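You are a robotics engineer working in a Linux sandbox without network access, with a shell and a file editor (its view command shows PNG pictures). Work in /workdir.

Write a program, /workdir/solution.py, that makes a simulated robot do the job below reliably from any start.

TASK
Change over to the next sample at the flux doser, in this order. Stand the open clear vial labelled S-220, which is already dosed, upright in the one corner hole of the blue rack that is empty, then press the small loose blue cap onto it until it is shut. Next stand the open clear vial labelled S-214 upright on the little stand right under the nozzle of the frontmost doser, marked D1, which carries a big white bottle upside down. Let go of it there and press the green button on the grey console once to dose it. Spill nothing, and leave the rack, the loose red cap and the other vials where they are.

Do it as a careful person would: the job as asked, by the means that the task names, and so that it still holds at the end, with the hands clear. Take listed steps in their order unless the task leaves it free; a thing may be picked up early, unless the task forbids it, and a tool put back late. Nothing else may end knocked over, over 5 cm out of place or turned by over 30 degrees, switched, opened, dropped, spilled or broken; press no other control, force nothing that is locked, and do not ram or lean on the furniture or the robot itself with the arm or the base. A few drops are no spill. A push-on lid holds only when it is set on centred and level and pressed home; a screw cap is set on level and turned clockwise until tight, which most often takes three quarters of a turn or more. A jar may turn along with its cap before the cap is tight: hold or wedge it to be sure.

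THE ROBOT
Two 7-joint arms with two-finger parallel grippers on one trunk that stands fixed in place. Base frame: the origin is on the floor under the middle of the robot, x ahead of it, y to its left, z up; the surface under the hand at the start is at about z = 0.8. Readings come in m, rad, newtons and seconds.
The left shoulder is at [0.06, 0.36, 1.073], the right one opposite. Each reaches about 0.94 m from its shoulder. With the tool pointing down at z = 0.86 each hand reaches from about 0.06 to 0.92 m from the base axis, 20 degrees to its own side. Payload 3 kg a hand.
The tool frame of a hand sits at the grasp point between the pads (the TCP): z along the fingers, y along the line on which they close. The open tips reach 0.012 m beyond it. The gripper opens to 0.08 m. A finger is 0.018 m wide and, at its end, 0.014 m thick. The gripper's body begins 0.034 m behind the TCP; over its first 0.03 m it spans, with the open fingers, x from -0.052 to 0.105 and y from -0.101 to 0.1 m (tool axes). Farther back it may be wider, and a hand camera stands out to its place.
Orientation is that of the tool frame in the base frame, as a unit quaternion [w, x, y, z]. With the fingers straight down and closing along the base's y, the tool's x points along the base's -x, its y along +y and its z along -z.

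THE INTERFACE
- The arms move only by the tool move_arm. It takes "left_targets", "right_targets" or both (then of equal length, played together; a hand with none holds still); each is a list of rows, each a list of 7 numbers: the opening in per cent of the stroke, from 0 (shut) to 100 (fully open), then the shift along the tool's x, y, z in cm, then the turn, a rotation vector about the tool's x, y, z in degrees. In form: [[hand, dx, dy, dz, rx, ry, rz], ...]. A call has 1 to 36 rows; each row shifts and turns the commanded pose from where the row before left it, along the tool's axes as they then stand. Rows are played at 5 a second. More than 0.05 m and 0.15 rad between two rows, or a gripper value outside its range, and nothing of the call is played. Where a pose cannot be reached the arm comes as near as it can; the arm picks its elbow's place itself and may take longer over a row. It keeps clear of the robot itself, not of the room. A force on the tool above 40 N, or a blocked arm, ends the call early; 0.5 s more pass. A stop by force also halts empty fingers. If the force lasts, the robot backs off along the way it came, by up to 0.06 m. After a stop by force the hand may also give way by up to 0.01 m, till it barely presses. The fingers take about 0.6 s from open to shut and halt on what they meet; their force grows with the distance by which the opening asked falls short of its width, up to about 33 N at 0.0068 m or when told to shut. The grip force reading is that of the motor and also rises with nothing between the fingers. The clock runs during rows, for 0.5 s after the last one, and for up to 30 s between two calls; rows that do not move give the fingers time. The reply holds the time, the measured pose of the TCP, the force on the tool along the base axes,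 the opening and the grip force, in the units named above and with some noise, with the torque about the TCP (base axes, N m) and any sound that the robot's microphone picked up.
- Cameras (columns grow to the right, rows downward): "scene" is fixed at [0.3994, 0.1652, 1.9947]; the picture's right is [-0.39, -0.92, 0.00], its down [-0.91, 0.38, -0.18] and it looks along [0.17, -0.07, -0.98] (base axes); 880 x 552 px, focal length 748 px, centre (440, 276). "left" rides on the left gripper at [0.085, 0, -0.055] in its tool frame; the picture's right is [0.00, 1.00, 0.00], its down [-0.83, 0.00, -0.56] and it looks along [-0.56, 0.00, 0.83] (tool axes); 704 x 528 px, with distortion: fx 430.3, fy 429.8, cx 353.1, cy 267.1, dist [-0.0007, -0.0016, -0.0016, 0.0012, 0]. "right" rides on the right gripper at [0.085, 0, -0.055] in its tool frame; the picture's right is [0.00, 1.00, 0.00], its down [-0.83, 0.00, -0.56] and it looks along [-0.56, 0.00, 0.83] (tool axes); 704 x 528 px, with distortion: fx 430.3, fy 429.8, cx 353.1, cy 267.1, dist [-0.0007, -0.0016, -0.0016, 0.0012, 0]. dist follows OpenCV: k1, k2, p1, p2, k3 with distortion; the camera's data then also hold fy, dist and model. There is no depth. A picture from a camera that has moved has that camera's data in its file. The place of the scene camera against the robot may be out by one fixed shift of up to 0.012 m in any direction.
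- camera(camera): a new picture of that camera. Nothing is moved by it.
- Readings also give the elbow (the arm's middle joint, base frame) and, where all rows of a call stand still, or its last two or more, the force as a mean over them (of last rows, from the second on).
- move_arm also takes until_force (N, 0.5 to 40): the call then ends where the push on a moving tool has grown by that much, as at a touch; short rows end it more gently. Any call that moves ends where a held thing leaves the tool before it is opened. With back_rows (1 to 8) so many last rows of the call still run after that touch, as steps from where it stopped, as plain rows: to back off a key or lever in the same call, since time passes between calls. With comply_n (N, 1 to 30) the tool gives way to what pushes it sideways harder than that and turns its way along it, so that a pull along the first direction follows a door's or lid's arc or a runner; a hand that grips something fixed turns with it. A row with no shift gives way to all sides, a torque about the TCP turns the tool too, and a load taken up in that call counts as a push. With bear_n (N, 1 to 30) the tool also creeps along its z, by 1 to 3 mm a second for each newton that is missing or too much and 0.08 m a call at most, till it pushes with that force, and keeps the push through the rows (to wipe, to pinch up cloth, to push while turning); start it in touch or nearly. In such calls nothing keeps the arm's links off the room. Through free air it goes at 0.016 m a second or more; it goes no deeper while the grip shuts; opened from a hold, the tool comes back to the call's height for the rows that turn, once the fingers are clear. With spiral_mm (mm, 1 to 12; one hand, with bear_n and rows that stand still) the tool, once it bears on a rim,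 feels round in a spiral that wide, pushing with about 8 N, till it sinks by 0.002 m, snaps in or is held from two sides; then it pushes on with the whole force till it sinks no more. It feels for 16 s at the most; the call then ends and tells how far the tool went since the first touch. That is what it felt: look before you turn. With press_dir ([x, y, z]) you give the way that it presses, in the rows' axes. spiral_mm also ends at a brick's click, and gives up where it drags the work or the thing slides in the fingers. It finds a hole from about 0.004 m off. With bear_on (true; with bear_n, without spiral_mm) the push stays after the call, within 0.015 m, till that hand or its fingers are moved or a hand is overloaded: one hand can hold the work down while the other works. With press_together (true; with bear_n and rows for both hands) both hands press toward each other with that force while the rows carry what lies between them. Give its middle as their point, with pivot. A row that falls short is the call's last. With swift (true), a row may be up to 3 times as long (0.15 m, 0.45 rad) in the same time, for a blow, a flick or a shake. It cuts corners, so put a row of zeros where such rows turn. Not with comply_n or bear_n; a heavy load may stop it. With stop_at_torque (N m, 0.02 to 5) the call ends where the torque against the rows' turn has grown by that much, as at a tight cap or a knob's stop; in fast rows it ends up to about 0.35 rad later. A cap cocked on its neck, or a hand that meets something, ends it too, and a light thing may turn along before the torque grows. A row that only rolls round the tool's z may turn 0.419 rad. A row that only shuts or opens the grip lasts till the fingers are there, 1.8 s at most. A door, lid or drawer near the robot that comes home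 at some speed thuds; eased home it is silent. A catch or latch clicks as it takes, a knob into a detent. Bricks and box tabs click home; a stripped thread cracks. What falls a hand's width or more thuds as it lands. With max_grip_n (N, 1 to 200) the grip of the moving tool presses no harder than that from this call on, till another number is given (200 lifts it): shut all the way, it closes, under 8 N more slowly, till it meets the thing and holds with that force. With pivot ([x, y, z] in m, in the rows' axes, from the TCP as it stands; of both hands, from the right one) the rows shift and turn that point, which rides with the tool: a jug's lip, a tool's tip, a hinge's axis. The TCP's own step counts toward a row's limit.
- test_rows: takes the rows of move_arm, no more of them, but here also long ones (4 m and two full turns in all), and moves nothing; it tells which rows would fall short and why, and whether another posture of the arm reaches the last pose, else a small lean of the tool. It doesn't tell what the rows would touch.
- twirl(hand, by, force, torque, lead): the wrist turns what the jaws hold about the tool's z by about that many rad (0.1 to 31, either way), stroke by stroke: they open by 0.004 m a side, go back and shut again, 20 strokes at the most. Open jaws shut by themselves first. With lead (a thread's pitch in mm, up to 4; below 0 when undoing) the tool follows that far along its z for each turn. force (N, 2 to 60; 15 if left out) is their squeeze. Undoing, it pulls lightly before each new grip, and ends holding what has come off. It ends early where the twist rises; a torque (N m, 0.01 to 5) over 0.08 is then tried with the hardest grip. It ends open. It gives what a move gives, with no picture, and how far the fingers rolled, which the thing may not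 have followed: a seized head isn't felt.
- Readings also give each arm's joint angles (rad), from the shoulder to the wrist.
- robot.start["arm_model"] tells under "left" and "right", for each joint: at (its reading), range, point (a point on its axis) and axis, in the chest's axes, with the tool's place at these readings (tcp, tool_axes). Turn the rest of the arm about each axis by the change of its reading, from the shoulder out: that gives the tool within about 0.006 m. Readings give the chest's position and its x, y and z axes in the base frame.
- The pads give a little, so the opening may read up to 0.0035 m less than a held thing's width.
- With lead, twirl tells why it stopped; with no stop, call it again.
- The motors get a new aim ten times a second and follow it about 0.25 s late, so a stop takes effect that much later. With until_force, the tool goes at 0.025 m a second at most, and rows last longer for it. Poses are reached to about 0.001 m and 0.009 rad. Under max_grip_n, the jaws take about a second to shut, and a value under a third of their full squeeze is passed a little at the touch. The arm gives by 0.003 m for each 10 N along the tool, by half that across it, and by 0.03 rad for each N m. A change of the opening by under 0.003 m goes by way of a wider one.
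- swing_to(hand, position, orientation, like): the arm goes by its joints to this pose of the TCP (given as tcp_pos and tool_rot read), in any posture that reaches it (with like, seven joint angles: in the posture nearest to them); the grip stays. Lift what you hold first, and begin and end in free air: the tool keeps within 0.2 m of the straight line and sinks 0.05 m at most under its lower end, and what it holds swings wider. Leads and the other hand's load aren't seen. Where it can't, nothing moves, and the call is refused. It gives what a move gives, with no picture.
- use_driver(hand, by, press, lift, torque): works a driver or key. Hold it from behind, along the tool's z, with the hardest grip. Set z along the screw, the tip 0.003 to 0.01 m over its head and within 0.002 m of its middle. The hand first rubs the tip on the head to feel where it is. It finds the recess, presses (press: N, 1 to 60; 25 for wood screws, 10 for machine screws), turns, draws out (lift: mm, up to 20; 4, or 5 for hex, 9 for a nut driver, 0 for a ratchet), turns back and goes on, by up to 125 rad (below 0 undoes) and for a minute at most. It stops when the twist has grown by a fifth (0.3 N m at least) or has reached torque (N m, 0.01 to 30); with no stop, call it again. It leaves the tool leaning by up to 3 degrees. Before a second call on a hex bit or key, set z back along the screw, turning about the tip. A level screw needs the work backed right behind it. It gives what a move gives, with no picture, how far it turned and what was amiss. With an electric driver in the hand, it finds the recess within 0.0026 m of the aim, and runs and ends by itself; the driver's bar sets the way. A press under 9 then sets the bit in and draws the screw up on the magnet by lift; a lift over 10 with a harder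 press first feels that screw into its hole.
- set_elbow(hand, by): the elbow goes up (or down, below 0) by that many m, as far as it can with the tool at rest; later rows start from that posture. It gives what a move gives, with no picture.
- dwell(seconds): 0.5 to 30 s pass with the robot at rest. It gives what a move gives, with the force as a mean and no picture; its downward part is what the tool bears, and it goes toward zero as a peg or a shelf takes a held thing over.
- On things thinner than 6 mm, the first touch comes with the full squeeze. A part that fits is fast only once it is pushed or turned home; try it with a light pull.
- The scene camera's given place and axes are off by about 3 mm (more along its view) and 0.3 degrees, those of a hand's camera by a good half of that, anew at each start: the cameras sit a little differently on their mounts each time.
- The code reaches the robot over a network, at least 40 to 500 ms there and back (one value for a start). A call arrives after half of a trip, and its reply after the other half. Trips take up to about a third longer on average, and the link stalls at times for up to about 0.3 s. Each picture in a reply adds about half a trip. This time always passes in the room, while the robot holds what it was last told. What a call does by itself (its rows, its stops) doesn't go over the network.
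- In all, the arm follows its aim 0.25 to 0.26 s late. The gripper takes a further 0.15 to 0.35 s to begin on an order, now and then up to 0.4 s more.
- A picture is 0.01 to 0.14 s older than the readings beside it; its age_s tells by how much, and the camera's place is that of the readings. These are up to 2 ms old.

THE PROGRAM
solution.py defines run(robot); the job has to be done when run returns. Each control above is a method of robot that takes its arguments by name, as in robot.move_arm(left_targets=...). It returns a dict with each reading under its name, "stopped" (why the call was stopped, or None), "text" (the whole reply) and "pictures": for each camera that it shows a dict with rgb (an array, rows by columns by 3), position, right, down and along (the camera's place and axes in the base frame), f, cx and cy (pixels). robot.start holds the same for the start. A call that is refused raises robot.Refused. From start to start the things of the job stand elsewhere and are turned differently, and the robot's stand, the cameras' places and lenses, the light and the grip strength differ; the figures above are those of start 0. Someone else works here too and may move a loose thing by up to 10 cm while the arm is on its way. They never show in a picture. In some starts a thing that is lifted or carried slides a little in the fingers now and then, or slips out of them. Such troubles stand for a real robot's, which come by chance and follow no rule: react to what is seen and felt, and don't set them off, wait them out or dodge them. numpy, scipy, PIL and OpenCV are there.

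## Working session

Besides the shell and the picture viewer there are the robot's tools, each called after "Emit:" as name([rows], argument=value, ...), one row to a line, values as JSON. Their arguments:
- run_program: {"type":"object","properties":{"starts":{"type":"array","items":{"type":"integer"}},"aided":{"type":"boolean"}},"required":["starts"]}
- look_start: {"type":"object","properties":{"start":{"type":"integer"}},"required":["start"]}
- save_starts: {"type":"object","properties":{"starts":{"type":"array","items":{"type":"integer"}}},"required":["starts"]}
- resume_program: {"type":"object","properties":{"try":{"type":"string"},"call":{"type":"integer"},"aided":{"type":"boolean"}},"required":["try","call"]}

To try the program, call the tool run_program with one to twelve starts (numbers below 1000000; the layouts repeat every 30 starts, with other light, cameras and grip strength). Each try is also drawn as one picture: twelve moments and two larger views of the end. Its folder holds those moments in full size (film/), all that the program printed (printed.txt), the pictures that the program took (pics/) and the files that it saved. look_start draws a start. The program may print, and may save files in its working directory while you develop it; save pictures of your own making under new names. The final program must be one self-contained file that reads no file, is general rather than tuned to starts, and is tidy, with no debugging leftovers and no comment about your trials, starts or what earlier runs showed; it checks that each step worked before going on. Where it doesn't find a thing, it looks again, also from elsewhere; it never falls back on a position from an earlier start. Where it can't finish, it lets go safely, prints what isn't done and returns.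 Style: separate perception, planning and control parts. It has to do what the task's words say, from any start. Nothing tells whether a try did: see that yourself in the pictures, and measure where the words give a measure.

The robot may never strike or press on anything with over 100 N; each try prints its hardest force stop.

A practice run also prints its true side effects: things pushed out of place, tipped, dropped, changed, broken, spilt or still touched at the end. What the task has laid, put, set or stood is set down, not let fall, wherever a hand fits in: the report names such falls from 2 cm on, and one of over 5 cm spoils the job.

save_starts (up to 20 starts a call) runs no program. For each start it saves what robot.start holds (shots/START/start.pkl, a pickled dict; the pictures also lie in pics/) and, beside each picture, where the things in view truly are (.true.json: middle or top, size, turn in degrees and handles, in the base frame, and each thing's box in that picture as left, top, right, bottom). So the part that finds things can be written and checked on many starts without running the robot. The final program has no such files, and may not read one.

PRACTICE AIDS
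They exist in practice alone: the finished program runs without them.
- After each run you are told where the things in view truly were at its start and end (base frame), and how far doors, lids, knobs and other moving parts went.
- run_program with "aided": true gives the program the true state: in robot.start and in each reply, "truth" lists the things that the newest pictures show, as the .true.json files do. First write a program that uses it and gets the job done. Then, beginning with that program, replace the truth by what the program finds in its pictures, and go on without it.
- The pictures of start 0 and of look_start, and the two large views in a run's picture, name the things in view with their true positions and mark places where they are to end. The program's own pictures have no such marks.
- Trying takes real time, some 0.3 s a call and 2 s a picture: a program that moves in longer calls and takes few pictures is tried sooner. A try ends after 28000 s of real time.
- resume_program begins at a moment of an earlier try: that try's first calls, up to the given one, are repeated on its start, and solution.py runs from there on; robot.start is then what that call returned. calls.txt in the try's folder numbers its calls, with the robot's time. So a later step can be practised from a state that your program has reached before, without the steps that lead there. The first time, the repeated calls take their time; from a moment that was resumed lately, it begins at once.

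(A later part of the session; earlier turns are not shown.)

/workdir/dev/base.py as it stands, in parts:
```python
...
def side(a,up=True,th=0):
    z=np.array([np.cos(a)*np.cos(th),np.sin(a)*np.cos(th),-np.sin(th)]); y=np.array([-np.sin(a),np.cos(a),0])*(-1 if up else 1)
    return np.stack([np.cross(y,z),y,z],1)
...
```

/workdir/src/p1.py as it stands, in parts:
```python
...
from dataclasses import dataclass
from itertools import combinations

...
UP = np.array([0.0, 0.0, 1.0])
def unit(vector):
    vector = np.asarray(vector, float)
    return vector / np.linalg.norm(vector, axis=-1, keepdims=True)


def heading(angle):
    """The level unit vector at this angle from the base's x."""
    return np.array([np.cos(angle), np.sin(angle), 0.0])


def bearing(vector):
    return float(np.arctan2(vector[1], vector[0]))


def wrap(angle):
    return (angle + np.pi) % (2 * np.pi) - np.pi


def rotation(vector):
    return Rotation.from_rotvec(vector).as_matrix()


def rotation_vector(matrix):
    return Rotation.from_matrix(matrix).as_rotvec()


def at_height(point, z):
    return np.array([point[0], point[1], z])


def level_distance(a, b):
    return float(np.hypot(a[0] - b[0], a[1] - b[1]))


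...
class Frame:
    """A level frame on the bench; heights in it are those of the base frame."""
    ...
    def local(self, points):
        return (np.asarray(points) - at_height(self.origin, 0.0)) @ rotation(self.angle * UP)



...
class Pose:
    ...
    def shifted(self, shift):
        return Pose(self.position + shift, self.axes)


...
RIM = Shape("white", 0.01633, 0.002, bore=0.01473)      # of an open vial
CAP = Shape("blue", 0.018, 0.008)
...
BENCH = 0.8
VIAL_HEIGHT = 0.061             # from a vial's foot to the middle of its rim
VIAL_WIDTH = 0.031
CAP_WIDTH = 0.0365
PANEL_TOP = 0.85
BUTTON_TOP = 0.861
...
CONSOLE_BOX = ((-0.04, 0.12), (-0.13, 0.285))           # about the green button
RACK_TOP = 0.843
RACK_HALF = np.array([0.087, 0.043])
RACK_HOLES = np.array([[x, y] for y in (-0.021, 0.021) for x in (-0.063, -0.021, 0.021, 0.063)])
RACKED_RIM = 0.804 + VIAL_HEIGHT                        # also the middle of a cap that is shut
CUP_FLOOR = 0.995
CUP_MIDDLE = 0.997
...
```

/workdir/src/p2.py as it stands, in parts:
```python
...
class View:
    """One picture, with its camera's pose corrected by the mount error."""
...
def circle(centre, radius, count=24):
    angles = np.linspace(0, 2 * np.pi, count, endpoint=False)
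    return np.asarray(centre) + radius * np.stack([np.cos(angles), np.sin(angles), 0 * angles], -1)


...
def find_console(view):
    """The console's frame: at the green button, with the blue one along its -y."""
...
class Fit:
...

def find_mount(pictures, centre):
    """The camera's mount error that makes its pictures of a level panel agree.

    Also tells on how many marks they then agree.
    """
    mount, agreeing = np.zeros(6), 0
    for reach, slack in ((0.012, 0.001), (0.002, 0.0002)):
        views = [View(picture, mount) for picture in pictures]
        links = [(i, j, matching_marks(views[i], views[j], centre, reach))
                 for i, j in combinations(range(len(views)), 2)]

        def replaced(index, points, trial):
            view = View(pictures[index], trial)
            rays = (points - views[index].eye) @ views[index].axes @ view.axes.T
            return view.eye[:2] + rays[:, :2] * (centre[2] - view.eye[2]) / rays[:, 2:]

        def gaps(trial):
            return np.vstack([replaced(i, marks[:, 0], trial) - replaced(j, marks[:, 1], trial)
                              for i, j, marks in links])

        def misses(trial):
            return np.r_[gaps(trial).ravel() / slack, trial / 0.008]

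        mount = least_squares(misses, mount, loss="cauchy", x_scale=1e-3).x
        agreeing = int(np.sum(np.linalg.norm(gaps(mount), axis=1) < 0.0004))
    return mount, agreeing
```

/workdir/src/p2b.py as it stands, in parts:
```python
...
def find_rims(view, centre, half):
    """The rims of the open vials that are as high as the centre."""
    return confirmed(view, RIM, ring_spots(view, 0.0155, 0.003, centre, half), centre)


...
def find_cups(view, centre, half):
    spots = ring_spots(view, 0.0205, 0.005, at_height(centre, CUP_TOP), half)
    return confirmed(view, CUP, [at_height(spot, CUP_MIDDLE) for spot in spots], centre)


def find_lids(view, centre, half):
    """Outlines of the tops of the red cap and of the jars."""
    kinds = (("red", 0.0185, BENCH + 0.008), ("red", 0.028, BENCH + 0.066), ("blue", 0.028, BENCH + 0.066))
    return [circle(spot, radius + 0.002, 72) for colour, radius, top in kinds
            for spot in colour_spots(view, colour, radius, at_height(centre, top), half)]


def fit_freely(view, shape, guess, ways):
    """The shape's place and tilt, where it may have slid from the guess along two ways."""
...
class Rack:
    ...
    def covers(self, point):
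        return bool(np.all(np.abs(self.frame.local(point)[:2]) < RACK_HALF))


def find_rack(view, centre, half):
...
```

```bash
cd /workdir; sed -i 's/^from itertools import combinations/from itertools import combinations, product/' src/p1.py
cat > src/p3.py <<'E'


# ----------------------------------------------------------------------------
# Planning
# ----------------------------------------------------------------------------

SHOULDERS = {"left": np.array([0.06, 0.36, 1.073]), "right": np.array([0.06, -0.36, 1.073])}
EASY_REACH = 0.775                                  # level distance from the shoulder, fingers down
CAMERA_PLACE = np.array([0.085, 0.0, -0.055])       # in the tool's frame
CAMERA_TILT = np.radians(34.1)                      # from the tool's z towards its -x
FINGER_TIP = 0.012                                  # beyond the TCP
TRAVEL_HEIGHT = 0.96                                # a vial held from above clears all on the bench
HANDOVER = np.array([0.58, 0.03, 1.045])            # in free air, in easy reach of both hands
SIDE_GRIP = 0.031                                   # how far under the rim the level hand holds a vial
DOSER_APPROACH = np.radians(45)                     # between the mixer's column and the next doser


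def fingers_down(position, yaw, lean=0.0):
    """The camera stands behind the fingers and looks along heading(yaw); the wrist leans that way."""
    axes = rotation(yaw * UP) @ np.diag([-1.0, 1.0, -1.0]) @ rotation([0.0, lean, 0.0])
    return Pose(np.asarray(position, float), axes)


def fingers_level(position, yaw, dip=0.0):
    """The fingers point along heading(yaw), dipped, with the camera on top."""
    forward = np.cos(dip) * heading(yaw) - np.sin(dip) * UP
    across = heading(yaw - np.pi / 2)
    return Pose(np.asarray(position, float), np.column_stack([np.cross(across, forward), across, forward]))


def natural_yaw(side, point):
    """The yaw at which the wrist is unwound over this point."""
    return bearing(point - SHOULDERS[side])


def within_reach(side, point, reach=EASY_REACH):
    """The point, drawn towards the shoulder if it lies too far out."""
    excess = max(0.0, level_distance(point, SHOULDERS[side]) - reach)
    return point - excess * heading(natural_yaw(side, point))


def top_view(point, height):
    """The right hand's camera looks straight down on the point, from this high over the vials."""
    far = level_distance(point, SHOULDERS["right"]) > 0.54
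    eye = at_height(within_reach("right", point, 0.80 - 0.27 * height), RACKED_RIM + height)
    axes = fingers_down(eye, natural_yaw("right", eye) + far * np.pi / 2, CAMERA_TILT).axes
    return Pose(eye - axes @ CAMERA_PLACE, axes)


def calibration_poses(side, point):
    """Views of one point with the hand turned and placed differently."""
    poses = []
    for turn, ahead, height in ((-1.3, 0.03, 0.09), (0.0, 0.07, 0.085), (0.6, -0.02, 0.13), (1.8, 0.03, 0.09)):
        yaw = natural_yaw(side, point) + turn
        poses.append(fingers_down(within_reach(side, point - ahead * heading(yaw) + height * UP), yaw))
    return poses


def route(side, start, goal):
    """From one pose with the fingers down to another, over everything and without winding up the wrist."""
    def raised(pose):
        return pose.shifted(max(0.0, TRAVEL_HEIGHT - pose.position[2]) * UP)

    def unwound_yaw(pose):
        middle = natural_yaw(side, pose.position) + np.pi / 4
        return middle + wrap(bearing(pose.axes[:, 1]) - np.pi / 2 - middle)

    poses = [raised(start), raised(goal), goal]
    yaws = unwound_yaw(start), unwound_yaw(goal)
    if abs(yaws[1] - yaws[0]) > 2.5:
        poses.insert(1, fingers_down((poses[0].position + poses[1].position) / 2, np.mean(yaws)))
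    return poses


def box_top(frame, x_span, y_span, z):
    xs, ys = (np.linspace(*span, int((span[1] - span[0]) / 0.005) + 1) for span in (x_span, y_span))
    return frame.place(0.0, 0.0, z) + np.array([(x, y, 0.0) for x in xs for y in ys]) @ rotation(-frame.angle * UP)


def obstacle_points(console, rack, lids, target):
    """Points on the tops of all that stands around the target."""
    tops = [box_top(console, *CONSOLE_BOX, PANEL_TOP + 0.002),
            box_top(console, (-0.015, 0.1), (-0.115, 0.27), PANEL_TOP + 0.025),
            box_top(rack.frame, *np.outer(RACK_HALF, [-1, 1]), RACK_TOP), *lids]
    for index, content in enumerate(rack.contents):
        if content != "empty" and level_distance(rack.hole(index), target) > 0.015:
            shape = RIM if content == "open" else CAP
            tops.append(circle(rack.hole(index, RACKED_RIM + shape.height / 2), shape.radius, 72))
    return np.vstack(tops)


def clearance(pose, opening, obstacles):
    """The least level gap between the obstacles and a hand that comes straight down to this pose."""
    x, y, z = ((obstacles - pose.position) @ pose.axes).T
    pad = opening / 2
    parts = (((-0.009, 0.009), (pad, pad + 0.0155), FINGER_TIP),
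             ((-0.011, 0.011), (pad, pad + 0.028), -0.014),
             ((-0.019, 0.019), (0.0, 0.103), -0.034),
             ((-0.052, 0.115), (0.0, 0.028), -0.044))
    gaps = [1.0]
    for (back, front), (inner, outer), bottom in parts:
        along = np.maximum(back - x, x - front)
        across = np.maximum(inner - np.abs(y), np.abs(y) - outer)
        gap = np.hypot(np.maximum(along, 0), np.maximum(across, 0)) + np.minimum(np.maximum(along, across), 0)
        gaps.append(np.min(gap[z < bottom + 0.002], initial=1.0))
    return min(gaps)


def roomy_pose(position, opening, obstacles):
    """The right hand's pose at this place, fingers down, turned to where it has room."""
    def merit(turn):
        room = clearance(fingers_down(position, natural + turn), opening, obstacles)
        return min(room, 0.012) - 0.0006 * abs(turn)

    natural = natural_yaw("right", position)
    obstacles = obstacles[np.linalg.norm(obstacles - position, axis=1) < 0.16]
    return fingers_down(position, natural + max(np.radians(np.arange(-100, 161, 2.0)), key=merit))


def placing_pose(held, centre, axes):
    """The pose, turned nearly as these axes, that has the held thing upright at the centre."""
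    axes = rotation(np.cross(axes @ held.axis, UP)) @ axes
    return Pose(centre - axes @ held.centre, axes)


def pressing_pose(point):
    """The right hand's shut fingertips on the point; the hand leans back where that is far out."""
    lean = np.clip((level_distance(point, SHOULDERS["right"]) - EASY_REACH) / 0.21, 0.0, 0.35)
    yaw = natural_yaw("right", point)
    axes = fingers_down(point, yaw, -lean).axes
    tip = np.array([0.006 * min(1.0, lean / 0.1), 0.0, FINGER_TIP])
    return Pose(point - axes @ tip, axes)


def tipping_poses():
    """The left hand's way from fingers down to level, with its camera on top."""
    place = np.array([0.48, 0.08, 1.12])
    down = fingers_down(place, 0.0)
    return [down, Pose(place, rotation([1.0, 0.0, 0.0]) @ down.axes), fingers_level(place, 1.0, 0.3)]


def before_cup(cup, distance, z):
    return fingers_level(at_height(cup, z) - distance * heading(DOSER_APPROACH), DOSER_APPROACH)


def assign_holes(rack):
    """The empty corner hole, and the hole of the next sample; None unless both are plain.

    The samples share a row, with the finished ones capped; the other row holds blanks.
    """
    corners = [i for i, (x, _) in enumerate(RACK_HOLES) if abs(x) > 0.05 and rack.contents[i] == "empty"]
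    rows = {RACK_HOLES[i][1] for i, content in enumerate(rack.contents) if content == "capped"}
    samples = [i for i, (_, y) in enumerate(RACK_HOLES) if y in rows and rack.contents[i] == "open"]
    return (corners[0], samples[0]) if len(corners) == len(samples) == 1 else None
E
cat > src/p4.py <<'E'


# ----------------------------------------------------------------------------
# Control
# ----------------------------------------------------------------------------

FULL_STROKE = 0.08
ROW_TIME = 0.2
MAX_ROWS = 36


class Trouble(Exception):
    """A step did not work; the message tells what was seen or felt."""


class Link:
    """The robot's controls and its latest readings."""

    def __init__(self, robot):
        self.robot = robot
        self.readings = robot.start

    def call(self, control, **arguments):
        try:
            self.readings = getattr(self.robot, control)(**arguments)
        except self.robot.Refused as refusal:
            raise Trouble(f"a move was refused: {refusal}") from refusal
        return self.readings["stopped"]

    def picture(self, camera):
        return self.robot.camera(camera=camera)["pictures"][camera]


class Hand:
    """One arm with its gripper and camera."""

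    def __init__(self, link, side):
        self.link = link
        self.side = side
        self.opening = FULL_STROKE
        self.mount = np.zeros(6)

    def reading(self, name):
        return self.link.readings[f"{self.side}_{name}"]

    @property
    def pose(self):
        w, x, y, z = self.reading("tool_rot")
        return Pose(np.array(self.reading("tcp_pos")), Rotation.from_quat([x, y, z, w]).as_matrix())

    def look(self):
        return View(self.link.picture(self.side), self.mount)

    def holds(self, width):
        return self.opening == 0 and abs(self.reading("grip_width") - width) < 0.004

    def _row(self, shift=(0.0, 0.0, 0.0), turn=(0.0, 0.0, 0.0)):
        values = [100 * self.opening / FULL_STROKE, *np.multiply(shift, 100), *np.degrees(turn)]
        return [float(value) for value in values]

    def _leg(self, start, goal, speed, eased=True):
        """Rows along the straight line between two poses."""
        shift = goal.position - start.position
        turn = rotation_vector(start.axes.T @ goal.axes)
        steps = max(np.linalg.norm(shift) / (speed * ROW_TIME), np.linalg.norm(turn) / 0.14)
        weights = np.ones(max(1, int(np.ceil(steps))))
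        if eased and steps > 0.5:
            weights = np.r_[0.25, 0.6, weights, 0.6, 0.25]
        rows, axes = [], start.axes
        for share in weights / weights.sum():
            rows.append(self._row(axes.T @ shift * share, turn * share))
            axes = axes @ rotation(turn * share)
        return rows

    def _play(self, rows, **options):
        return self.link.call("move_arm", **{f"{self.side}_targets": rows}, **options)

    def move(self, *poses, speed=0.2):
        """Go through the poses in free air."""
        calls, start = [[]], self.pose
        for goal in poses:
            leg = self._leg(start, goal, speed)
            if len(calls[-1]) + len(leg) >= MAX_ROWS:
                calls.append([])
            calls[-1] += leg
            start = goal
        calls[-1].append(self._row())
        for rows in calls:
            for first in range(0, len(rows), MAX_ROWS):
                stopped = self._play(rows[first:first + MAX_ROWS])
                if stopped:
                    raise Trouble(f"the {self.side} hand was stopped: {stopped}")

    def travel(self, goal, speed=0.2):
        self.move(*route(self.side, self.pose, goal), speed=speed)

    def trim(self, goal, tolerance=0.0003):
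        """Go to the goal, and take out what the arm's own play leaves."""
        for _ in range(6):
            if np.linalg.norm(goal.position - self.pose.position) <= tolerance:
                return
            self.move(goal, speed=0.08)
        if np.linalg.norm(goal.position - self.pose.position) > 0.002:
            raise Trouble(f"the {self.side} hand does not reach its place")

    def feel(self, goal, force, speed=0.025):
        """Go straight to the goal until the push has grown by the force; tells whether it has."""
        rows = self._leg(self.pose, goal, speed, eased=False)
        for first in range(0, len(rows), MAX_ROWS):
            if self._play(rows[first:first + MAX_ROWS], until_force=force):
                return True
        return False

    def set_opening(self, width):
        self.opening = width
        self._play([self._row()] * 2)

    def grip(self, width):
        """Shut the fingers on a thing of this width."""
        self.opening = 0.0
        self._play([self._row()] * 3, max_grip_n=GRIP_FORCE)
        if not self.holds(width):
            raise Trouble(f"the fingers shut to {self.reading('grip_width'):.3f} m, not on the thing")
GRIP_FORCE=30
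E
cat > src/p5.py <<'E'


# ----------------------------------------------------------------------------
# Job
# ----------------------------------------------------------------------------

@dataclass
class Kind:
    """A kind of thing that is picked from above."""
    name: str
    shape: Shape
    find: object
    width: float
    grip: float         # the TCP's height over the middle of the shape


VIAL = Kind("vial", RIM, find_rims, VIAL_WIDTH, -0.004)
LID = Kind("cap", CAP, find_caps, CAP_WIDTH, 0.0095)


class Job:
    def __init__(self, robot):
        self.link = Link(robot)
        self.left = Hand(self.link, "left")
        self.right = Hand(self.link, "right")
        self.console = None
        self.rack = None
        self.lids = []

    # Looking

    def look_down(self, point, height):
        self.right.set_opening(FULL_STROKE) if self.right.opening != FULL_STROKE else None
        self.right.travel(top_view(point, height))
        view = self.right.look()
        self.lids += find_lids(view, point, 0.3)
        return view

    def search(self, name, find, spots, z):
        """Look over the bench from one spot after another, then from close over what is found."""
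        for x, y in spots:
            centre = self.console.place(x, y, z)
            guess = find(self.look_down(centre, 0.38), centre, 0.3)
            if guess is not None:
                guess = guess.frame.origin if isinstance(guess, Rack) else guess
                found = find(self.look_down(guess, 0.22), guess, 0.12)
                if found is not None:
                    return found
        raise Trouble(f"the {name} is not to be seen")

    def find_loose(self, kind, z):
        def find(view, centre, half):
            return next((at for at in kind.find(view, centre, half) if not self.rack.covers(at)), None)

        return self.search(kind.name, find, ((-0.18, -0.15), (-0.05, -0.25), (-0.22, 0.0), (-0.22, -0.33)), z)

    def calibrate(self, hand):
        panel = self.console.place(0.0, -0.024, PANEL_TOP)
        pictures = []
        for pose in calibration_poses(hand.side, panel):
            hand.move(*([pose] if pictures else route(hand.side, hand.pose, pose)))
            pictures.append(self.link.picture(hand.side))
        hand.mount, agreeing = find_mount(pictures, panel)
        if agreeing < 50:
            raise Trouble(f"the {hand.side} camera's pictures of the console do not agree")
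        return [View(picture, hand.mount) for picture in pictures]

    def measure_held(self, hand, kind, guess):
        """The held thing's place and axis in the tool's frame."""
        if not hand.holds(kind.width):
            raise Trouble(f"the {kind.name} has left the fingers")
        pose = hand.pose
        ways = np.array([UP, unit(np.cross(UP, pose.axes[:, 1]))])
        fit = fit_freely(hand.look(), kind.shape, pose.position + pose.axes @ guess, ways)
        if fit.support < 0.4:
            raise Trouble(f"the {kind.name} is not to be made out between the fingers")
        return Fit((fit.centre - pose.position) @ pose.axes, fit.axis @ pose.axes, fit.support)

    # Handling

    def pose_over(self, kind, centre, margin):
        obstacles = obstacle_points(self.console, self.rack, self.lids, centre)
        return roomy_pose(centre + kind.grip * UP, kind.width + margin, obstacles)

    def pick(self, kind, locate, margin):
        """Take a thing from above; a last look from just over it tells that it is still there."""
        hand, before = self.right, None
        for _ in range(4):
            place = locate()
            grasp = self.pose_over(kind, place, margin)
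            hand.travel(grasp.shifted(0.05 * UP))
            seen = kind.find(hand.look(), place, 0.006)
            if seen or (before is not None and level_distance(before, place) < 0.002):
                break
            before = place
        else:
            raise Trouble(f"the {kind.name} does not stay in one place")
        grasp = grasp.shifted(seen[0] - place if seen else 0.0)
        hand.set_opening(kind.width + margin)
        hand.trim(grasp.shifted(0.022 * UP), 0.0005)
        hand.feel(grasp, 4)
        if hand.pose.position[2] > grasp.position[2] + 0.003:
            raise Trouble(f"the fingers met something over the {kind.name}")
        hand.trim(grasp, 0.0005)
        hand.grip(kind.width)
        hand.move(Pose(at_height(grasp.position, TRAVEL_HEIGHT), grasp.axes), speed=0.1)

    def set_down(self, hand, pose, margin):
        """Lower a vial until it stands, which it should at this pose, and open the fingers."""
        touched = hand.feel(pose.shifted(0.004 * UP), 3) or hand.feel(pose.shifted(-0.012 * UP), 2.5, speed=0.008)
        if not hand.holds(VIAL_WIDTH):
            raise Trouble("the vial has left the fingers")
        if not touched or hand.pose.position[2] > pose.position[2] + 0.008:
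            raise Trouble("the vial did not come to stand where it should")
        hand.set_opening(VIAL_WIDTH + margin)

    # Steps

    def prepare(self):
        views = [View(picture) for picture in self.link.robot.start["pictures"].values()]
        start = self.left.pose.position
        self.left.move(fingers_down([0.35, start[1] - 0.03, start[2]], 0.0), fingers_down([0.33, 0.30, 1.2], 0.0))
        self.console = next(filter(None, map(find_console, views)), None)
        for x, y in ((0.6, -0.05), (0.5, -0.05), (0.7, -0.15)):
            self.console = self.console or find_console(self.look_down(np.array([x, y, PANEL_TOP]), 0.38))
        if self.console is None:
            raise Trouble("the console is not to be seen")
        frames = list(filter(None, map(find_console, self.calibrate(self.right)))) or [self.console]
        self.console = Frame(np.mean([f.origin for f in frames], 0), np.mean([f.angle for f in frames]))

        def find(view, centre, half):
            rack = find_rack(view, centre, half)
            return rack if rack and (half > 0.2 or assign_holes(rack)) else None

        self.rack = self.search("rack", find, ((-0.03, -0.27), (0.08, -0.3), (-0.15, -0.3), (-0.03, -0.42)), RACK_TOP)
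        self.goal, self.sample = assign_holes(self.rack)

    def rack_vial(self):
        hand = self.right
        self.pick(VIAL, lambda: self.find_loose(VIAL, BENCH + VIAL_HEIGHT), 0.022)
        hole = self.rack.hole(self.goal)
        over = self.pose_over(VIAL, hole, 0.014)
        hand.travel(over.shifted(0.065 * UP), speed=0.15)
        pose = placing_pose(self.measure_held(hand, VIAL, np.array([0, 0, VIAL.grip])), hole, over.axes)
        hand.trim(pose.shifted(0.05 * UP), 0.0005)
        self.set_down(hand, pose, 0.014)
        hand.move(over.shifted(0.06 * UP), speed=0.1)
        rims = find_rims(hand.look(), hole, 0.006)
        if not rims:
            raise Trouble("the vial is not seen to stand in its hole")
        self.rim = rims[0]
        self.rack.contents[self.goal] = "open"

    def cap_vial(self):
        hand = self.right
        self.pick(LID, lambda: self.find_loose(LID, BENCH + CAP.height / 2), 0.016)
        over = self.pose_over(LID, self.rim, 0.012)
        hand.travel(over.shifted(0.05 * UP), speed=0.15)
        held = self.measure_held(hand, LID, np.array([0, 0, LID.grip]))
        rims = find_rims(hand.look(), self.rim, 0.006)
        self.rim = rims[0] if rims else self.rim
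        pose = placing_pose(held, self.rim, over.axes)
        hand.trim(pose.shifted(0.008 * UP), 0.0002)
        hand.feel(pose.shifted(-0.012 * UP), 20, speed=0.005)
        hand.look()
        hand.set_opening(CAP_WIDTH + 0.012)
        hand.move(over.shifted(0.05 * UP), speed=0.1)
        self.fit = fit_freely(hand.look(), CAP, self.rim, np.eye(3)[[2, 0]])
        self.rack.contents[self.goal] = "capped"

    def find_stand(self):
        hand = self.left
        self.right.travel(fingers_down([0.42, -0.35, 1.1], 0.0))
        hand.move(fingers_down([0.4, 0.12, 1.15], 0.0))
        self.calibrate(hand)
        hand.move(*route("left", hand.pose, tipping_poses()[0]), *tipping_poses()[1:])
        cup = self.console.place(0.177, 0.2975, CUP_MIDDLE)
        for distance, z, half in ((0.17, 1.10, 0.25), (0.09, 1.07, 0.02)):
            hand.move(before_cup(cup, distance, z))
            cups = find_cups(hand.look(), cup, half)
            if not cups:
                raise Trouble("the doser's stand is not to be seen")
            cup = min(cups, key=lambda at: self.console.local(at)[0])
        self.cup = cup
        hand.move(before_cup(cup, 0.16, 1.07), fingers_level([0.46, 0.15, 1.10], 0.0))

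    def load_doser(self):
        right, left = self.right, self.left

        def locate():
            hole = self.rack.hole(self.sample)
            rims = find_rims(self.look_down(hole, 0.22), hole, 0.008)
            if not rims:
                raise Trouble("the next vial is not in its hole")
            return rims[0]

        self.pick(VIAL, locate, 0.010)
        left.move(fingers_level(HANDOVER - [0.1, 0.0, 0.0], 0.0))
        left.set_opening(VIAL_WIDTH + 0.02)
        rim = HANDOVER + SIDE_GRIP * UP
        offer = fingers_down(rim + VIAL.grip * UP, 0.58)
        right.move(offer.shifted([0.0, -0.2, 0.0]), speed=0.15)
        held = self.measure_held(right, VIAL, np.array([0, 0, VIAL.grip]))
        right.trim(placing_pose(held, rim, offer.axes), 0.0005)
        take = fingers_level(HANDOVER, 0.0)
        left.trim(take.shifted([-0.04, 0.0, 0.0]), 0.0005)
        if left.feel(take, 4):
            raise Trouble("the left hand met something on its way to the vial")
        left.trim(take, 0.0005)
        left.grip(VIAL_WIDTH)
        right.set_opening(VIAL_WIDTH + 0.016)
        right.move(right.pose.shifted(0.04 * UP), speed=0.08)
        right.move(right.pose.shifted([-0.05, -0.25, 0.0]))
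        seat = at_height(self.cup, CUP_FLOOR + VIAL_HEIGHT)
        near = before_cup(self.cup, 0.06, CUP_FLOOR + VIAL_HEIGHT - SIDE_GRIP + 0.024)
        left.move(before_cup(self.cup, 0.15, near.position[2]), near, speed=0.12)
        pose = placing_pose(self.measure_held(left, VIAL, np.array([SIDE_GRIP, 0, 0])), seat, near.axes)
        over = pose.shifted(0.024 * UP)
        left.trim(over.shifted(-0.05 * heading(DOSER_APPROACH)), 0.0005)
        if left.feel(over, 3):
            raise Trouble("the vial met something on its way under the nozzle")
        left.trim(over, 0.0005)
        self.set_down(left, pose, 0.02)
        left.move(left.pose.shifted(-0.05 * heading(DOSER_APPROACH)), speed=0.06)
        left.move(before_cup(self.cup, 0.09, 1.07))
        if not find_rims(left.look(), seat, 0.006):
            raise Trouble("the vial is not seen to stand under the nozzle")
        left.move(before_cup(self.cup, 0.16, 1.07), fingers_level([0.46, 0.15, 1.10], 0.0))

    def dose(self):
        hand = self.right
        pose = pressing_pose(at_height(self.console.origin, BUTTON_TOP))
        hand.set_opening(0.0)
        hand.travel(pose.shifted(0.02 * UP))
        hand.trim(pose.shifted(0.006 * UP), 0.0005)
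        hand.feel(pose.shifted(-0.012 * UP), 10, speed=0.008)
        hand.move(pose.shifted(0.05 * UP), speed=0.1)
        hand.set_opening(FULL_STROKE)
        for _ in range(4):
            hand.look()
            self.link.call("dwell", seconds=1.5)
        hand.travel(fingers_down([0.42, -0.35, 1.1], 0.0))


def run(robot):
    job = Job(robot)
    for step in (job.prepare, job.rack_vial, job.cap_vial, job.find_stand, job.load_doser, job.dose):
        try:
            step()
        except Trouble as trouble:
            print("Not done:", step.__name__, trouble)
            return
E
cat > dev/debug.py <<'E'


# ---- debug wrapper (development only)
import pickle,re
np.set_printoptions(precision=2,suppress=True,linewidth=200)
LOG=open('log.txt','w'); VIEWS=[]
def log(*a): print(*a,file=LOG,flush=True)
def mm(v): return np.round(1000*np.asarray(v,float),1)
_call=Link.call
def call(self,control,**k):
    s=_call(self,control,**k); R=self.readings; side='left' if 'left_targets' in k else 'right'
    snd=[l for l in R['text'].split('\n') if 'sound' in l.lower() or 'heard' in l.lower() or 'short' in l.lower()]
    import inspect
    st='>'.join(f.function for f in inspect.stack()[1:7][::-1] if f.function not in('_play','run','<module>','_run','w'))
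    log('%.1f'%R['time_s'],st,side[0],len(k.get(side+'_targets',[])),mm(R[side+'_tcp_pos']),'w',mm(R[side+'_grip_width']),'F',np.array(R[side+'_contact_force']),k.get('until_force',''),s or '',*snd)
    return s
Link.call=call
_pic=Link.picture
def picture(self,camera):
    r=self.robot.camera(camera=camera); p=r['pictures'][camera]; R=self.readings
    VIEWS.append(dict(side=camera,pic=p,tcp=R.get(camera+'_tcp_pos'),rot=R.get(camera+'_tool_rot'),truth=r.get('truth'))); log('  pic',len(VIEWS)-1,camera)
    for t in r.get('truth') or []:
        if t['name'] in('dosed sample vial','sample vial') or ('cap' in t['name'] and t.get('size',[0])[0]<0.045 and 'tilt' in t): log('     T',t['name'],t['centre'],t.get('tilt'))
    return p
Link.picture=picture
def fmt(r):
    if isinstance(r,Fit): return 'Fit %s axis %s sup %.2f'%(mm(r.centre),np.round(np.degrees(r.axis),1),r.support)
    if isinstance(r,Rack): return 'Rack %s %.1f %s'%(mm(r.frame.origin),np.degrees(r.frame.angle),''.join(c[0] for c in r.contents))
    if isinstance(r,Frame): return 'Frame %s %.1f'%(mm(r.origin),np.degrees(r.angle))
    if isinstance(r,Pose): return 'Pose %s yaw %.0f'%(mm(r.position),np.degrees(bearing(r.axes[:,1]))-90)
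    if isinstance(r,(list,tuple)): return ' '.join(map(fmt,r))
    if isinstance(r,np.ndarray): return str(mm(r))
    return str(r)
def traced(f):
    def w(*a,**k):
        r=f(*a,**k)
        if not(f.__name__=='find_rims' and a[2]==0.007): log('  ',f.__name__,fmt(r))
        if f.__name__=='roomy_pose': log('     room',mm(clearance(r,a[1],a[2])))
        return r
    return w
for n in('find_rims','find_caps','find_cups','find_rack','find_console','find_mount','fit_freely','roomy_pose','placing_pose'): globals()[n]=traced(globals()[n])
VIAL.find=find_rims; LID.find=find_caps
Job.measure_held=traced(Job.measure_held)
_ti=Trouble.__init__
def ti(self,*a): log('TROUBLE',*a); print('trouble:',*a); _ti(self,*a)
Trouble.__init__=ti
_run=run
def run(robot):
    try: _run(robot)
    finally: pickle.dump(VIEWS,open('views.pkl','wb')); LOG.close()
E
cat > build.sh <<'E'
#!/bin/sh
cd /workdir; cat src/p1.py src/p2.py src/p2b.py src/p3.py src/p4.py src/p5.py > solution.py
[ "$1" = final ] || cat dev/debug.py $2 >> solution.py
python3 -m py_compile solution.py
E
chmod +x build.sh; ./build.sh dev
```

```text
(no output)
```

Emit:
run_program(starts=[0], aided=true)

```text
start 0: the program ran to its end; ended at 374 s after 174 calls; force stops 0; side effects: none; picture: runs/010_start0/film.png
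truly, at the start (base frame, m): dosed sample vial middle [0.442, -0.095, 0.831], turned -150.0 degrees; corner blue rack well top [0.702, -0.248, 0.804], turned -90.0 degrees; sample vial middle [0.66, -0.122, 0.835], turned -90.0 degrees; first doser stand top [0.906, 0.369, 0.995], turned -90.0 degrees; dose button middle [0.729, 0.072, 0.856], slid to -0.0 (shut 0.0, open 0.004); front mixer clamp middle [0.671, 0.484, 1.268], turned to 0.0 degrees (shut 0.0, open 155.0); front mixer cup middle [0.682, 0.483, 1.206], turned to 0.0 degrees (shut 0.0, open 360.0); vial cap middle [0.66, -0.248, 0.865], turned -90.0 degrees; vial cap middle [0.66, -0.164, 0.865], turned -90.0 degrees; jar lid middle [0.674, -0.34, 0.859], turned -90.0 degrees; rejected sample vial middle [0.66, -0.248, 0.835], turned -90.0 degrees; sample vial middle [0.66, -0.164, 0.835], turned -90.0 degrees
truly, at the end (base frame, m): dosed sample vial middle [0.703, -0.249, 0.835], turned -174.0 degrees; corner blue rack well top [0.702, -0.248, 0.804], turned -90.0 degrees; sample vial middle [0.905, 0.368, 1.026], turned -63.0 degrees; first doser stand top [0.906, 0.369, 0.995], turned -90.0 degrees; dose button middle [0.729, 0.072, 0.856], slid to -0.0 (shut 0.0, open 0.004); vial cap middle [0.57, 0.15, 0.804], turned -90.0 degrees; jar lid middle [0.674, -0.34, 0.859], turned -90.0 degrees; vial cap middle [0.66, -0.248, 0.865], turned -90.0 degrees; jar lid middle [0.674, -0.425, 0.859], turned -90.0 degrees; grams dial middle [0.729, 0.128, 0.86], turned to 0.0 degrees (shut 0.0, open 100.0); doser dial middle [0.729, 0.192, 0.86], turned to 0.0 degrees (shut 0.0, open 135.0); iron ore jar middle [0.674, -0.34, 0.831], turned -90.0 degrees; rejected sample vial middle [0.66, -0.248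, 0.835], turned -90.0 degrees; extraction switch middle [0.729, 0.26, 0.86], turned to 60.0 degrees (shut 0.0, open 60.0); vial cap middle [0.703, -0.249, 0.865], turned -119.0 degrees; limestone jar middle [0.674, -0.425, 0.831], turned -90.0 degrees
truly, parts that move: dose button slides from 0 (shut) to 4 (open) mm: -0 at the start, -0 to 3 on the way, -0 at the end; front mixer clamp turns from 0 (shut) to 155 (open) degrees: 0 at the start, 0 to 0 on the way, 0 at the end; front mixer cup turns from 0 (shut) to 360 (open) degrees: 0 at the start, 0 to 0 on the way, 0 at the end; front mixer button slides from 0 (shut) to 4 (open) mm: -0 at the start, -0 to -0 on the way, -0 at the end; grams dial turns from 0 (shut) to 100 (open) degrees: 0 at the start, 0 to 0 on the way, 0 at the end; rear mixer button slides from 0 (shut) to 4 (open) mm: -0 at the start, -0 to -0 on the way, -0 at the end; doser dial turns from 0 (shut) to 135 (open) degrees: 0 at the start, 0 to 0 on the way, 0 at the end; emergency stop button slides from 0 (shut) to 8 (open) mm: 0 at the start, 0 to 0 on the way, 0 at the end
```

```bash
cd /workdir; cut -c1-210 runs/010_start0/log.txt | grep -v "T vial cap \[0.66\|T sample vial \[0.66, -0.164\|T vial cap \[0.57, 0.15" | awk 'NR>28' | head -150
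```

```text
  pic 4 right
     T dosed sample vial [0.442, -0.095, 0.831] 0
     T sample vial [0.66, -0.122, 0.835] 0
   find_rack Rack [ 680.4 -184.2  843. ] 90.0 eeooceco
34.2 prepare>search>look_down>travel>move r 12 [ 669.9 -146.   991.2] w 80.2 F [-0.2  0.6 -0.2]  
  pic 5 right
     T dosed sample vial [0.442, -0.095, 0.831] 0
     T sample vial [0.66, -0.122, 0.835] 0
   find_rack Rack [ 680.6 -184.3  843. ] 90.0 eeooceco
38.9 find_loose>search>look_down>travel>move r 13 [ 528.   -45.  1151.5] w 80.2 F [ 0.6 -0.6  0.1]  
  pic 6 right
     T dosed sample vial [0.442, -0.095, 0.831] 0
     T sample vial [0.66, -0.122, 0.835] 0
     T vial cap [0.57, 0.0, 0.804] 0
   find_rims [440.8 -95.3 861. ] [ 660.7 -122.4  861. ] [ 703.2 -122.3  861. ] [ 703.3 -164.9  861. ]
44.3 find_loose>search>look_down>travel>move r 18 [473.3 -71.9 991.9] w 80.2 F [-0.1 -0.5 -0.2]  
  pic 7 right
     T dosed sample vial [0.442, -0.095, 0.831] 0
     T sample vial [0.66, -0.122, 0.835] 0
     T vial cap [0.57, 0.0, 0.804] 0
   find_rims [440.9 -94.5 861. ]
   roomy_pose Pose [440.9 -94.5 857. ] yaw 35
     room 163.0
49.2 rack_vial>pick>travel>move r 17 [441.  -94.5 906.6] w 80.2 F [-0.7  0.4 -0.4]  
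  pic 8 right
     T dosed sample vial [0.442, -0.095, 0.831] 0
     T sample vial [0.66, -0.122, 0.835] 0
     T vial cap [0.57, 0.0, 0.804] 0
   find_rims [441.3 -94.4 861. ]
51.5 rack_vial>pick>set_opening r 2 [441.  -94.5 906.7] w 52.9 F [ 0.4 -0.2 -0.2]  
53.7 rack_vial>pick>trim>move r 7 [441.6 -94.1 880.7] w 52.9 F [ 0.5  0.3 -0.4]  
55.0 rack_vial>pick>trim>move r 2 [441.1 -95.2 878.2] w 52.9 F [ 0.2  0.6 -0.3]  
56.2 rack_vial>pick>trim>move r 2 [440.3 -94.5 879.5] w 52.9 F [-0.5  1.1  0.4]  
57.5 rack_vial>pick>trim>move r 2 [442.  -94.2 878.1] w 52.9 F [-0.4  0.6  0.2]  
58.8 rack_vial>pick>trim>move r 2 [441.4 -94.4 879.4] w 52.9 F [-0.3  0.2 -0.3]  
60.6 rack_vial>pick>feel r 5 [441.  -93.3 857.2] w 52.9 F [-0.3 -0.2 -0.4] 4 
61.9 rack_vial>pick>trim>move r 2 [441.6 -94.8 857.2] w 52.9 F [ 0.1 -0.9 -0.2]  
63.1 rack_vial>pick>trim>move r 2 [441.6 -94.8 857.2] w 52.9 F [ 0.1 -0.2  0.3]  
64.4 rack_vial>pick>trim>move r 2 [441.5 -95.  856.4] w 52.9 F [-0.5 -0.9  0. ]  
65.7 rack_vial>pick>trim>move r 2 [440.6 -94.5 856.6] w 52.9 F [0.2 0.6 0.2]  
66.9 rack_vial>pick>trim>move r 2 [441.2 -93.4 857.8] w 52.9 F [ 0.6 -0.2 -0.4]  
68.2 rack_vial>pick>trim>move r 2 [441.8 -94.7 855.6] w 52.9 F [-0.5  0.2  0.4]  
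70.3 rack_vial>pick>grip r 3 [441.9 -94.7 855.7] w 30.8 F [ 0.1 -0.9  0.1]  
73.3 rack_vial>pick>move r 11 [440.3 -94.5 959.4] w 30.5 F [-0.5 -0.5 -0.2]  
   roomy_pose Pose [ 701.6 -247.3  861. ] yaw 10
     room 17.8
78.9 rack_vial>travel>move r 23 [ 702.3 -247.3  926.6] w 30.4 F [-0.5 -0.3 -0.9]  
  pic 9 right
     T dosed sample vial [0.702, -0.247, 0.902] 1
     T sample vial [0.66, -0.122, 0.835] 0
   fit_freely Fit [ 701.8 -246.8  932.1] axis [-0.7 -0.1 57.3] sup 0.99
   measure_held Fit [ 0.4  0.6 -5.5] axis [  0.4   0.1 -57.3] sup 0.99
   placing_pose Pose [ 702.  -247.8  859.5] yaw 10
81.9 rack_vial>trim>move r 7 [ 701.  -247.9  910. ] w 30.4 F [-0.8 -0.1  0.6]  
83.2 rack_vial>trim>move r 2 [ 702.2 -247.   909.1] w 30.4 F [-0.4  0.6 -1.2]  
84.4 rack_vial>trim>move r 2 [ 701.9 -248.3  909.1] w 30.4 F [-0.1  0.4  0.3]  
85.7 rack_vial>trim>move r 2 [ 702.  -248.2  909.1] w 30.4 F [0.3 0.3 0. ]  
87.0 rack_vial>trim>move r 2 [ 702.1 -247.3  909.9] w 30.4 F [0.6 0.  0.3]  
88.2 rack_vial>trim>move r 2 [ 701.8 -248.1  909.7] w 30.4 F [ 0.1  0.1 -0.3]  
91.1 rack_vial>set_down>feel r 10 [ 700.9 -247.5  863.1] w 30.4 F [-0.9  0.2  0.1] 3 
92.8 rack_vial>set_down>feel r 10 [ 702.4 -248.3  859.8] w 30.4 F [-0.7  0.1  0.6] 2.5 stopped in row 4 (right hand): the force on the tool changed by as much as was asked; the commanded pose now lies on the ro
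94.5 rack_vial>set_down>set_opening r 2 [ 702.4 -248.3  859.8] w 45.8 F [0.2 0.7 0. ]  
97.1 rack_vial>move r 9 [ 702.2 -246.6  921. ] w 45.8 F [0.3 0.2 0.7]  
  pic 10 right
     T dosed sample vial [0.702, -0.249, 0.835] 0
     T sample vial [0.66, -0.122, 0.835] 0
   find_rims [ 701.9 -248.   865. ]
99.4 <lambda>>find_loose>search>look_down>set_opening r 2 [ 702.1 -246.6  920.8] w 79.8 F [ 0.2 -0.3 -0.8]  
105.5 find_loose>search>look_down>travel>move r 26 [ 530.1  -44.7 1153. ] w 79.8 F [1.1 0.6 0.3]  
  pic 11 right
     T dosed sample vial [0.702, -0.249, 0.835] 0
     T sample vial [0.66, -0.122, 0.835] 0
     T vial cap [0.57, 0.0, 0.804] 0
   find_caps [568.7   0.2 804. ]
109.5 find_loose>search>look_down>travel>move r 12 [545.9  31.9 992.6] w 79.8 F [0.  0.2 0.1]  
  pic 12 right
     T dosed sample vial [0.702, -0.249, 0.835] 0
     T sample vial [0.66, -0.122, 0.835] 0
     T vial cap [0.57, 0.0, 0.804] 0
   find_caps [569.    0.1 804. ]
   roomy_pose Pose [569.    0.1 813.5] yaw 35
     room 32.1
116.1 cap_vial>pick>travel>move r 25 [568.    0.2 863.2] w 79.8 F [-0.5  0.2  0.1]  
  pic 13 right
     T dosed sample vial [0.702, -0.249, 0.835] 0
     T sample vial [0.66, -0.122, 0.835] 0
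     T vial cap [0.57, 0.0, 0.804] 0
   find_caps 
122.5 find_loose>search>look_down>travel>move r 25 [ 530.8  -45.4 1151.3] w 79.8 F [-0.4  0.4  0.7]  
  pic 14 right
     T dosed sample vial [0.702, -0.249, 0.835] 0
     T sample vial [0.66, -0.122, 0.835] 0
     T vial cap [0.57, 0.0, 0.804] 0
   find_caps [568.6   0.2 804. ]
126.4 find_loose>search>look_down>travel>move r 12 [545.8  32.4 993. ] w 79.8 F [ 0.5 -1.1  0.1]  
  pic 15 right
     T dosed sample vial [0.702, -0.249, 0.835] 0
     T sample vial [0.66, -0.122, 0.835] 0
     T vial cap [0.57, 0.0, 0.804] 0
   find_caps [569.1   0.2 804. ]
   roomy_pose Pose [569.1   0.2 813.5] yaw 35
     room 32.1
133.1 cap_vial>pick>travel>move r 25 [569.1  -0.6 862.7] w 79.8 F [0.1 0.1 0.1]  
  pic 16 right
     T dosed sample vial [0.702, -0.249, 0.835] 0
     T sample vial [0.66, -0.122, 0.835] 0
     T vial cap [0.57, 0.0, 0.804] 0
   find_caps 
135.3 cap_vial>pick>set_opening r 2 [569.1  -0.7 862.8] w 52.0 F [ 0.3 -0.1  1.1]  
137.5 cap_vial>pick>trim>move r 7 [569.1   1.3 835.4] w 52.0 F [-0.4  0.   0.7]  
138.8 cap_vial>pick>trim>move r 2 [569.    0.3 835.8] w 52.0 F [-0.5 -0.4 -0.2]  
140.7 cap_vial>pick>feel r 5 [569.    0.1 813.5] w 52.0 F [ 0.   0.9 -0.4] 4 
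142.5 cap_vial>pick>grip r 3 [569.    0.1 813.6] w 35.6 F [0.2 0.2 0.3]  
146.0 cap_vial>pick>move r 13 [568.4   1.7 960. ] w 35.6 F [ 0.7 -0.1 -0.5]  
   roomy_pose Pose [ 701.9 -248.   874.5] yaw 10
     room 18.4
151.3 cap_vial>travel>move r 22 [ 702.  -250.2  925.1] w 35.7 F [-0.9  0.2  0.1]  
  pic 17 right
     T dosed sample vial [0.702, -0.249, 0.835] 0
     T sample vial [0.66, -0.122, 0.835] 0
     T vial cap [0.703, -0.25, 0.915] 0
   fit_freely Fit [ 702.4 -249.4  914.7] axis [ 0.5 -0.4 57.3] sup 0.99
   measure_held Fit [-0.5  0.6 10.4] axis [ -0.6  -0.1 -57.3] sup 0.99
  pic 18 right
     T dosed sample vial [0.702, -0.249, 0.835] 0
     T sample vial [0.66, -0.122, 0.835] 0
     T vial cap [0.703, -0.25, 0.915] 0
   find_rims [ 701.6 -248.1  865. ]
   placing_pose Pose [ 701.1 -248.8  875.4] yaw 10
155.1 cap_vial>trim>move r 8 [ 701.3 -248.4  882.8] w 35.1 F [ 0.1 -0.2 -0.1]  
156.3 cap_vial>trim>move r 2 [ 701.4 -248.4  882.9] w 35.1 F [ 0.3 -0.6 -0.3]  
157.6 cap_vial>trim>move r 2 [ 700.8 -249.4  883.9] w 35.1 F [-0.3 -0.5 -0.2]  
158.9 cap_vial>trim>move r 2 [ 701.1 -248.4  882.9] w 35.1 F [ 0.   0.7 -0.8]  
160.1 cap_vial>trim>move r 2 [ 701.3 -248.3  884.2] w 35.1 F [0.6 0.  0.1]  
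161.4 cap_vial>trim>move r 2 [ 700.9 -249.4  882.9] w 35.1 F [0.4 0.  0.8]  
165.5 cap_vial>feel r 20 [ 702.1 -249.6  875.4] w 35.5 F [0.8 0.2 1.3] 20 stopped in row 17 (right hand): the force on the tool changed by as much as was asked; the commanded pose now lies on the row's line, as
  pic 19 right
     T dosed sample vial [0.703, -0.249, 0.835] 1
     T sample vial [0.66, -0.122, 0.835] 0
     T vial cap [0.703, -0.249, 0.865] 1
167.7 cap_vial>set_opening r 2 [ 701.2 -249.   874.1] w 48.4 F [ 0.8  0.1 -0.6]  
170.2 cap_vial>move r 8 [ 703.  -247.3  924.6] w 48.4 F [ 1.1 -0.3  0.4]  
  pic 20 right
     T dosed sample vial [0.703, -0.249, 0.835] 0
     T sample vial [0.66, -0.122, 0.835] 0
     T vial cap [0.703, -0.249, 0.865] 0
   fit_freely Fit [ 702.2 -248.7  865.1] axis [ 1.4 -0.4 57.3] sup 1.00
175.6 find_stand>travel>move r 20 [ 419.7 -351.6 1101.8] w 48.4 F [ 0.  -0.4  0.4]  
178.5 find_stand>move l 10 [ 399.3  119.4 1149.2] w 80.0 F [-0.4  0.1  1. ]  
184.2 find_stand>calibrate>move l 24 [733.2  78.4 939.7] w 80.0 F [0.2 0.6 0. ]  
```

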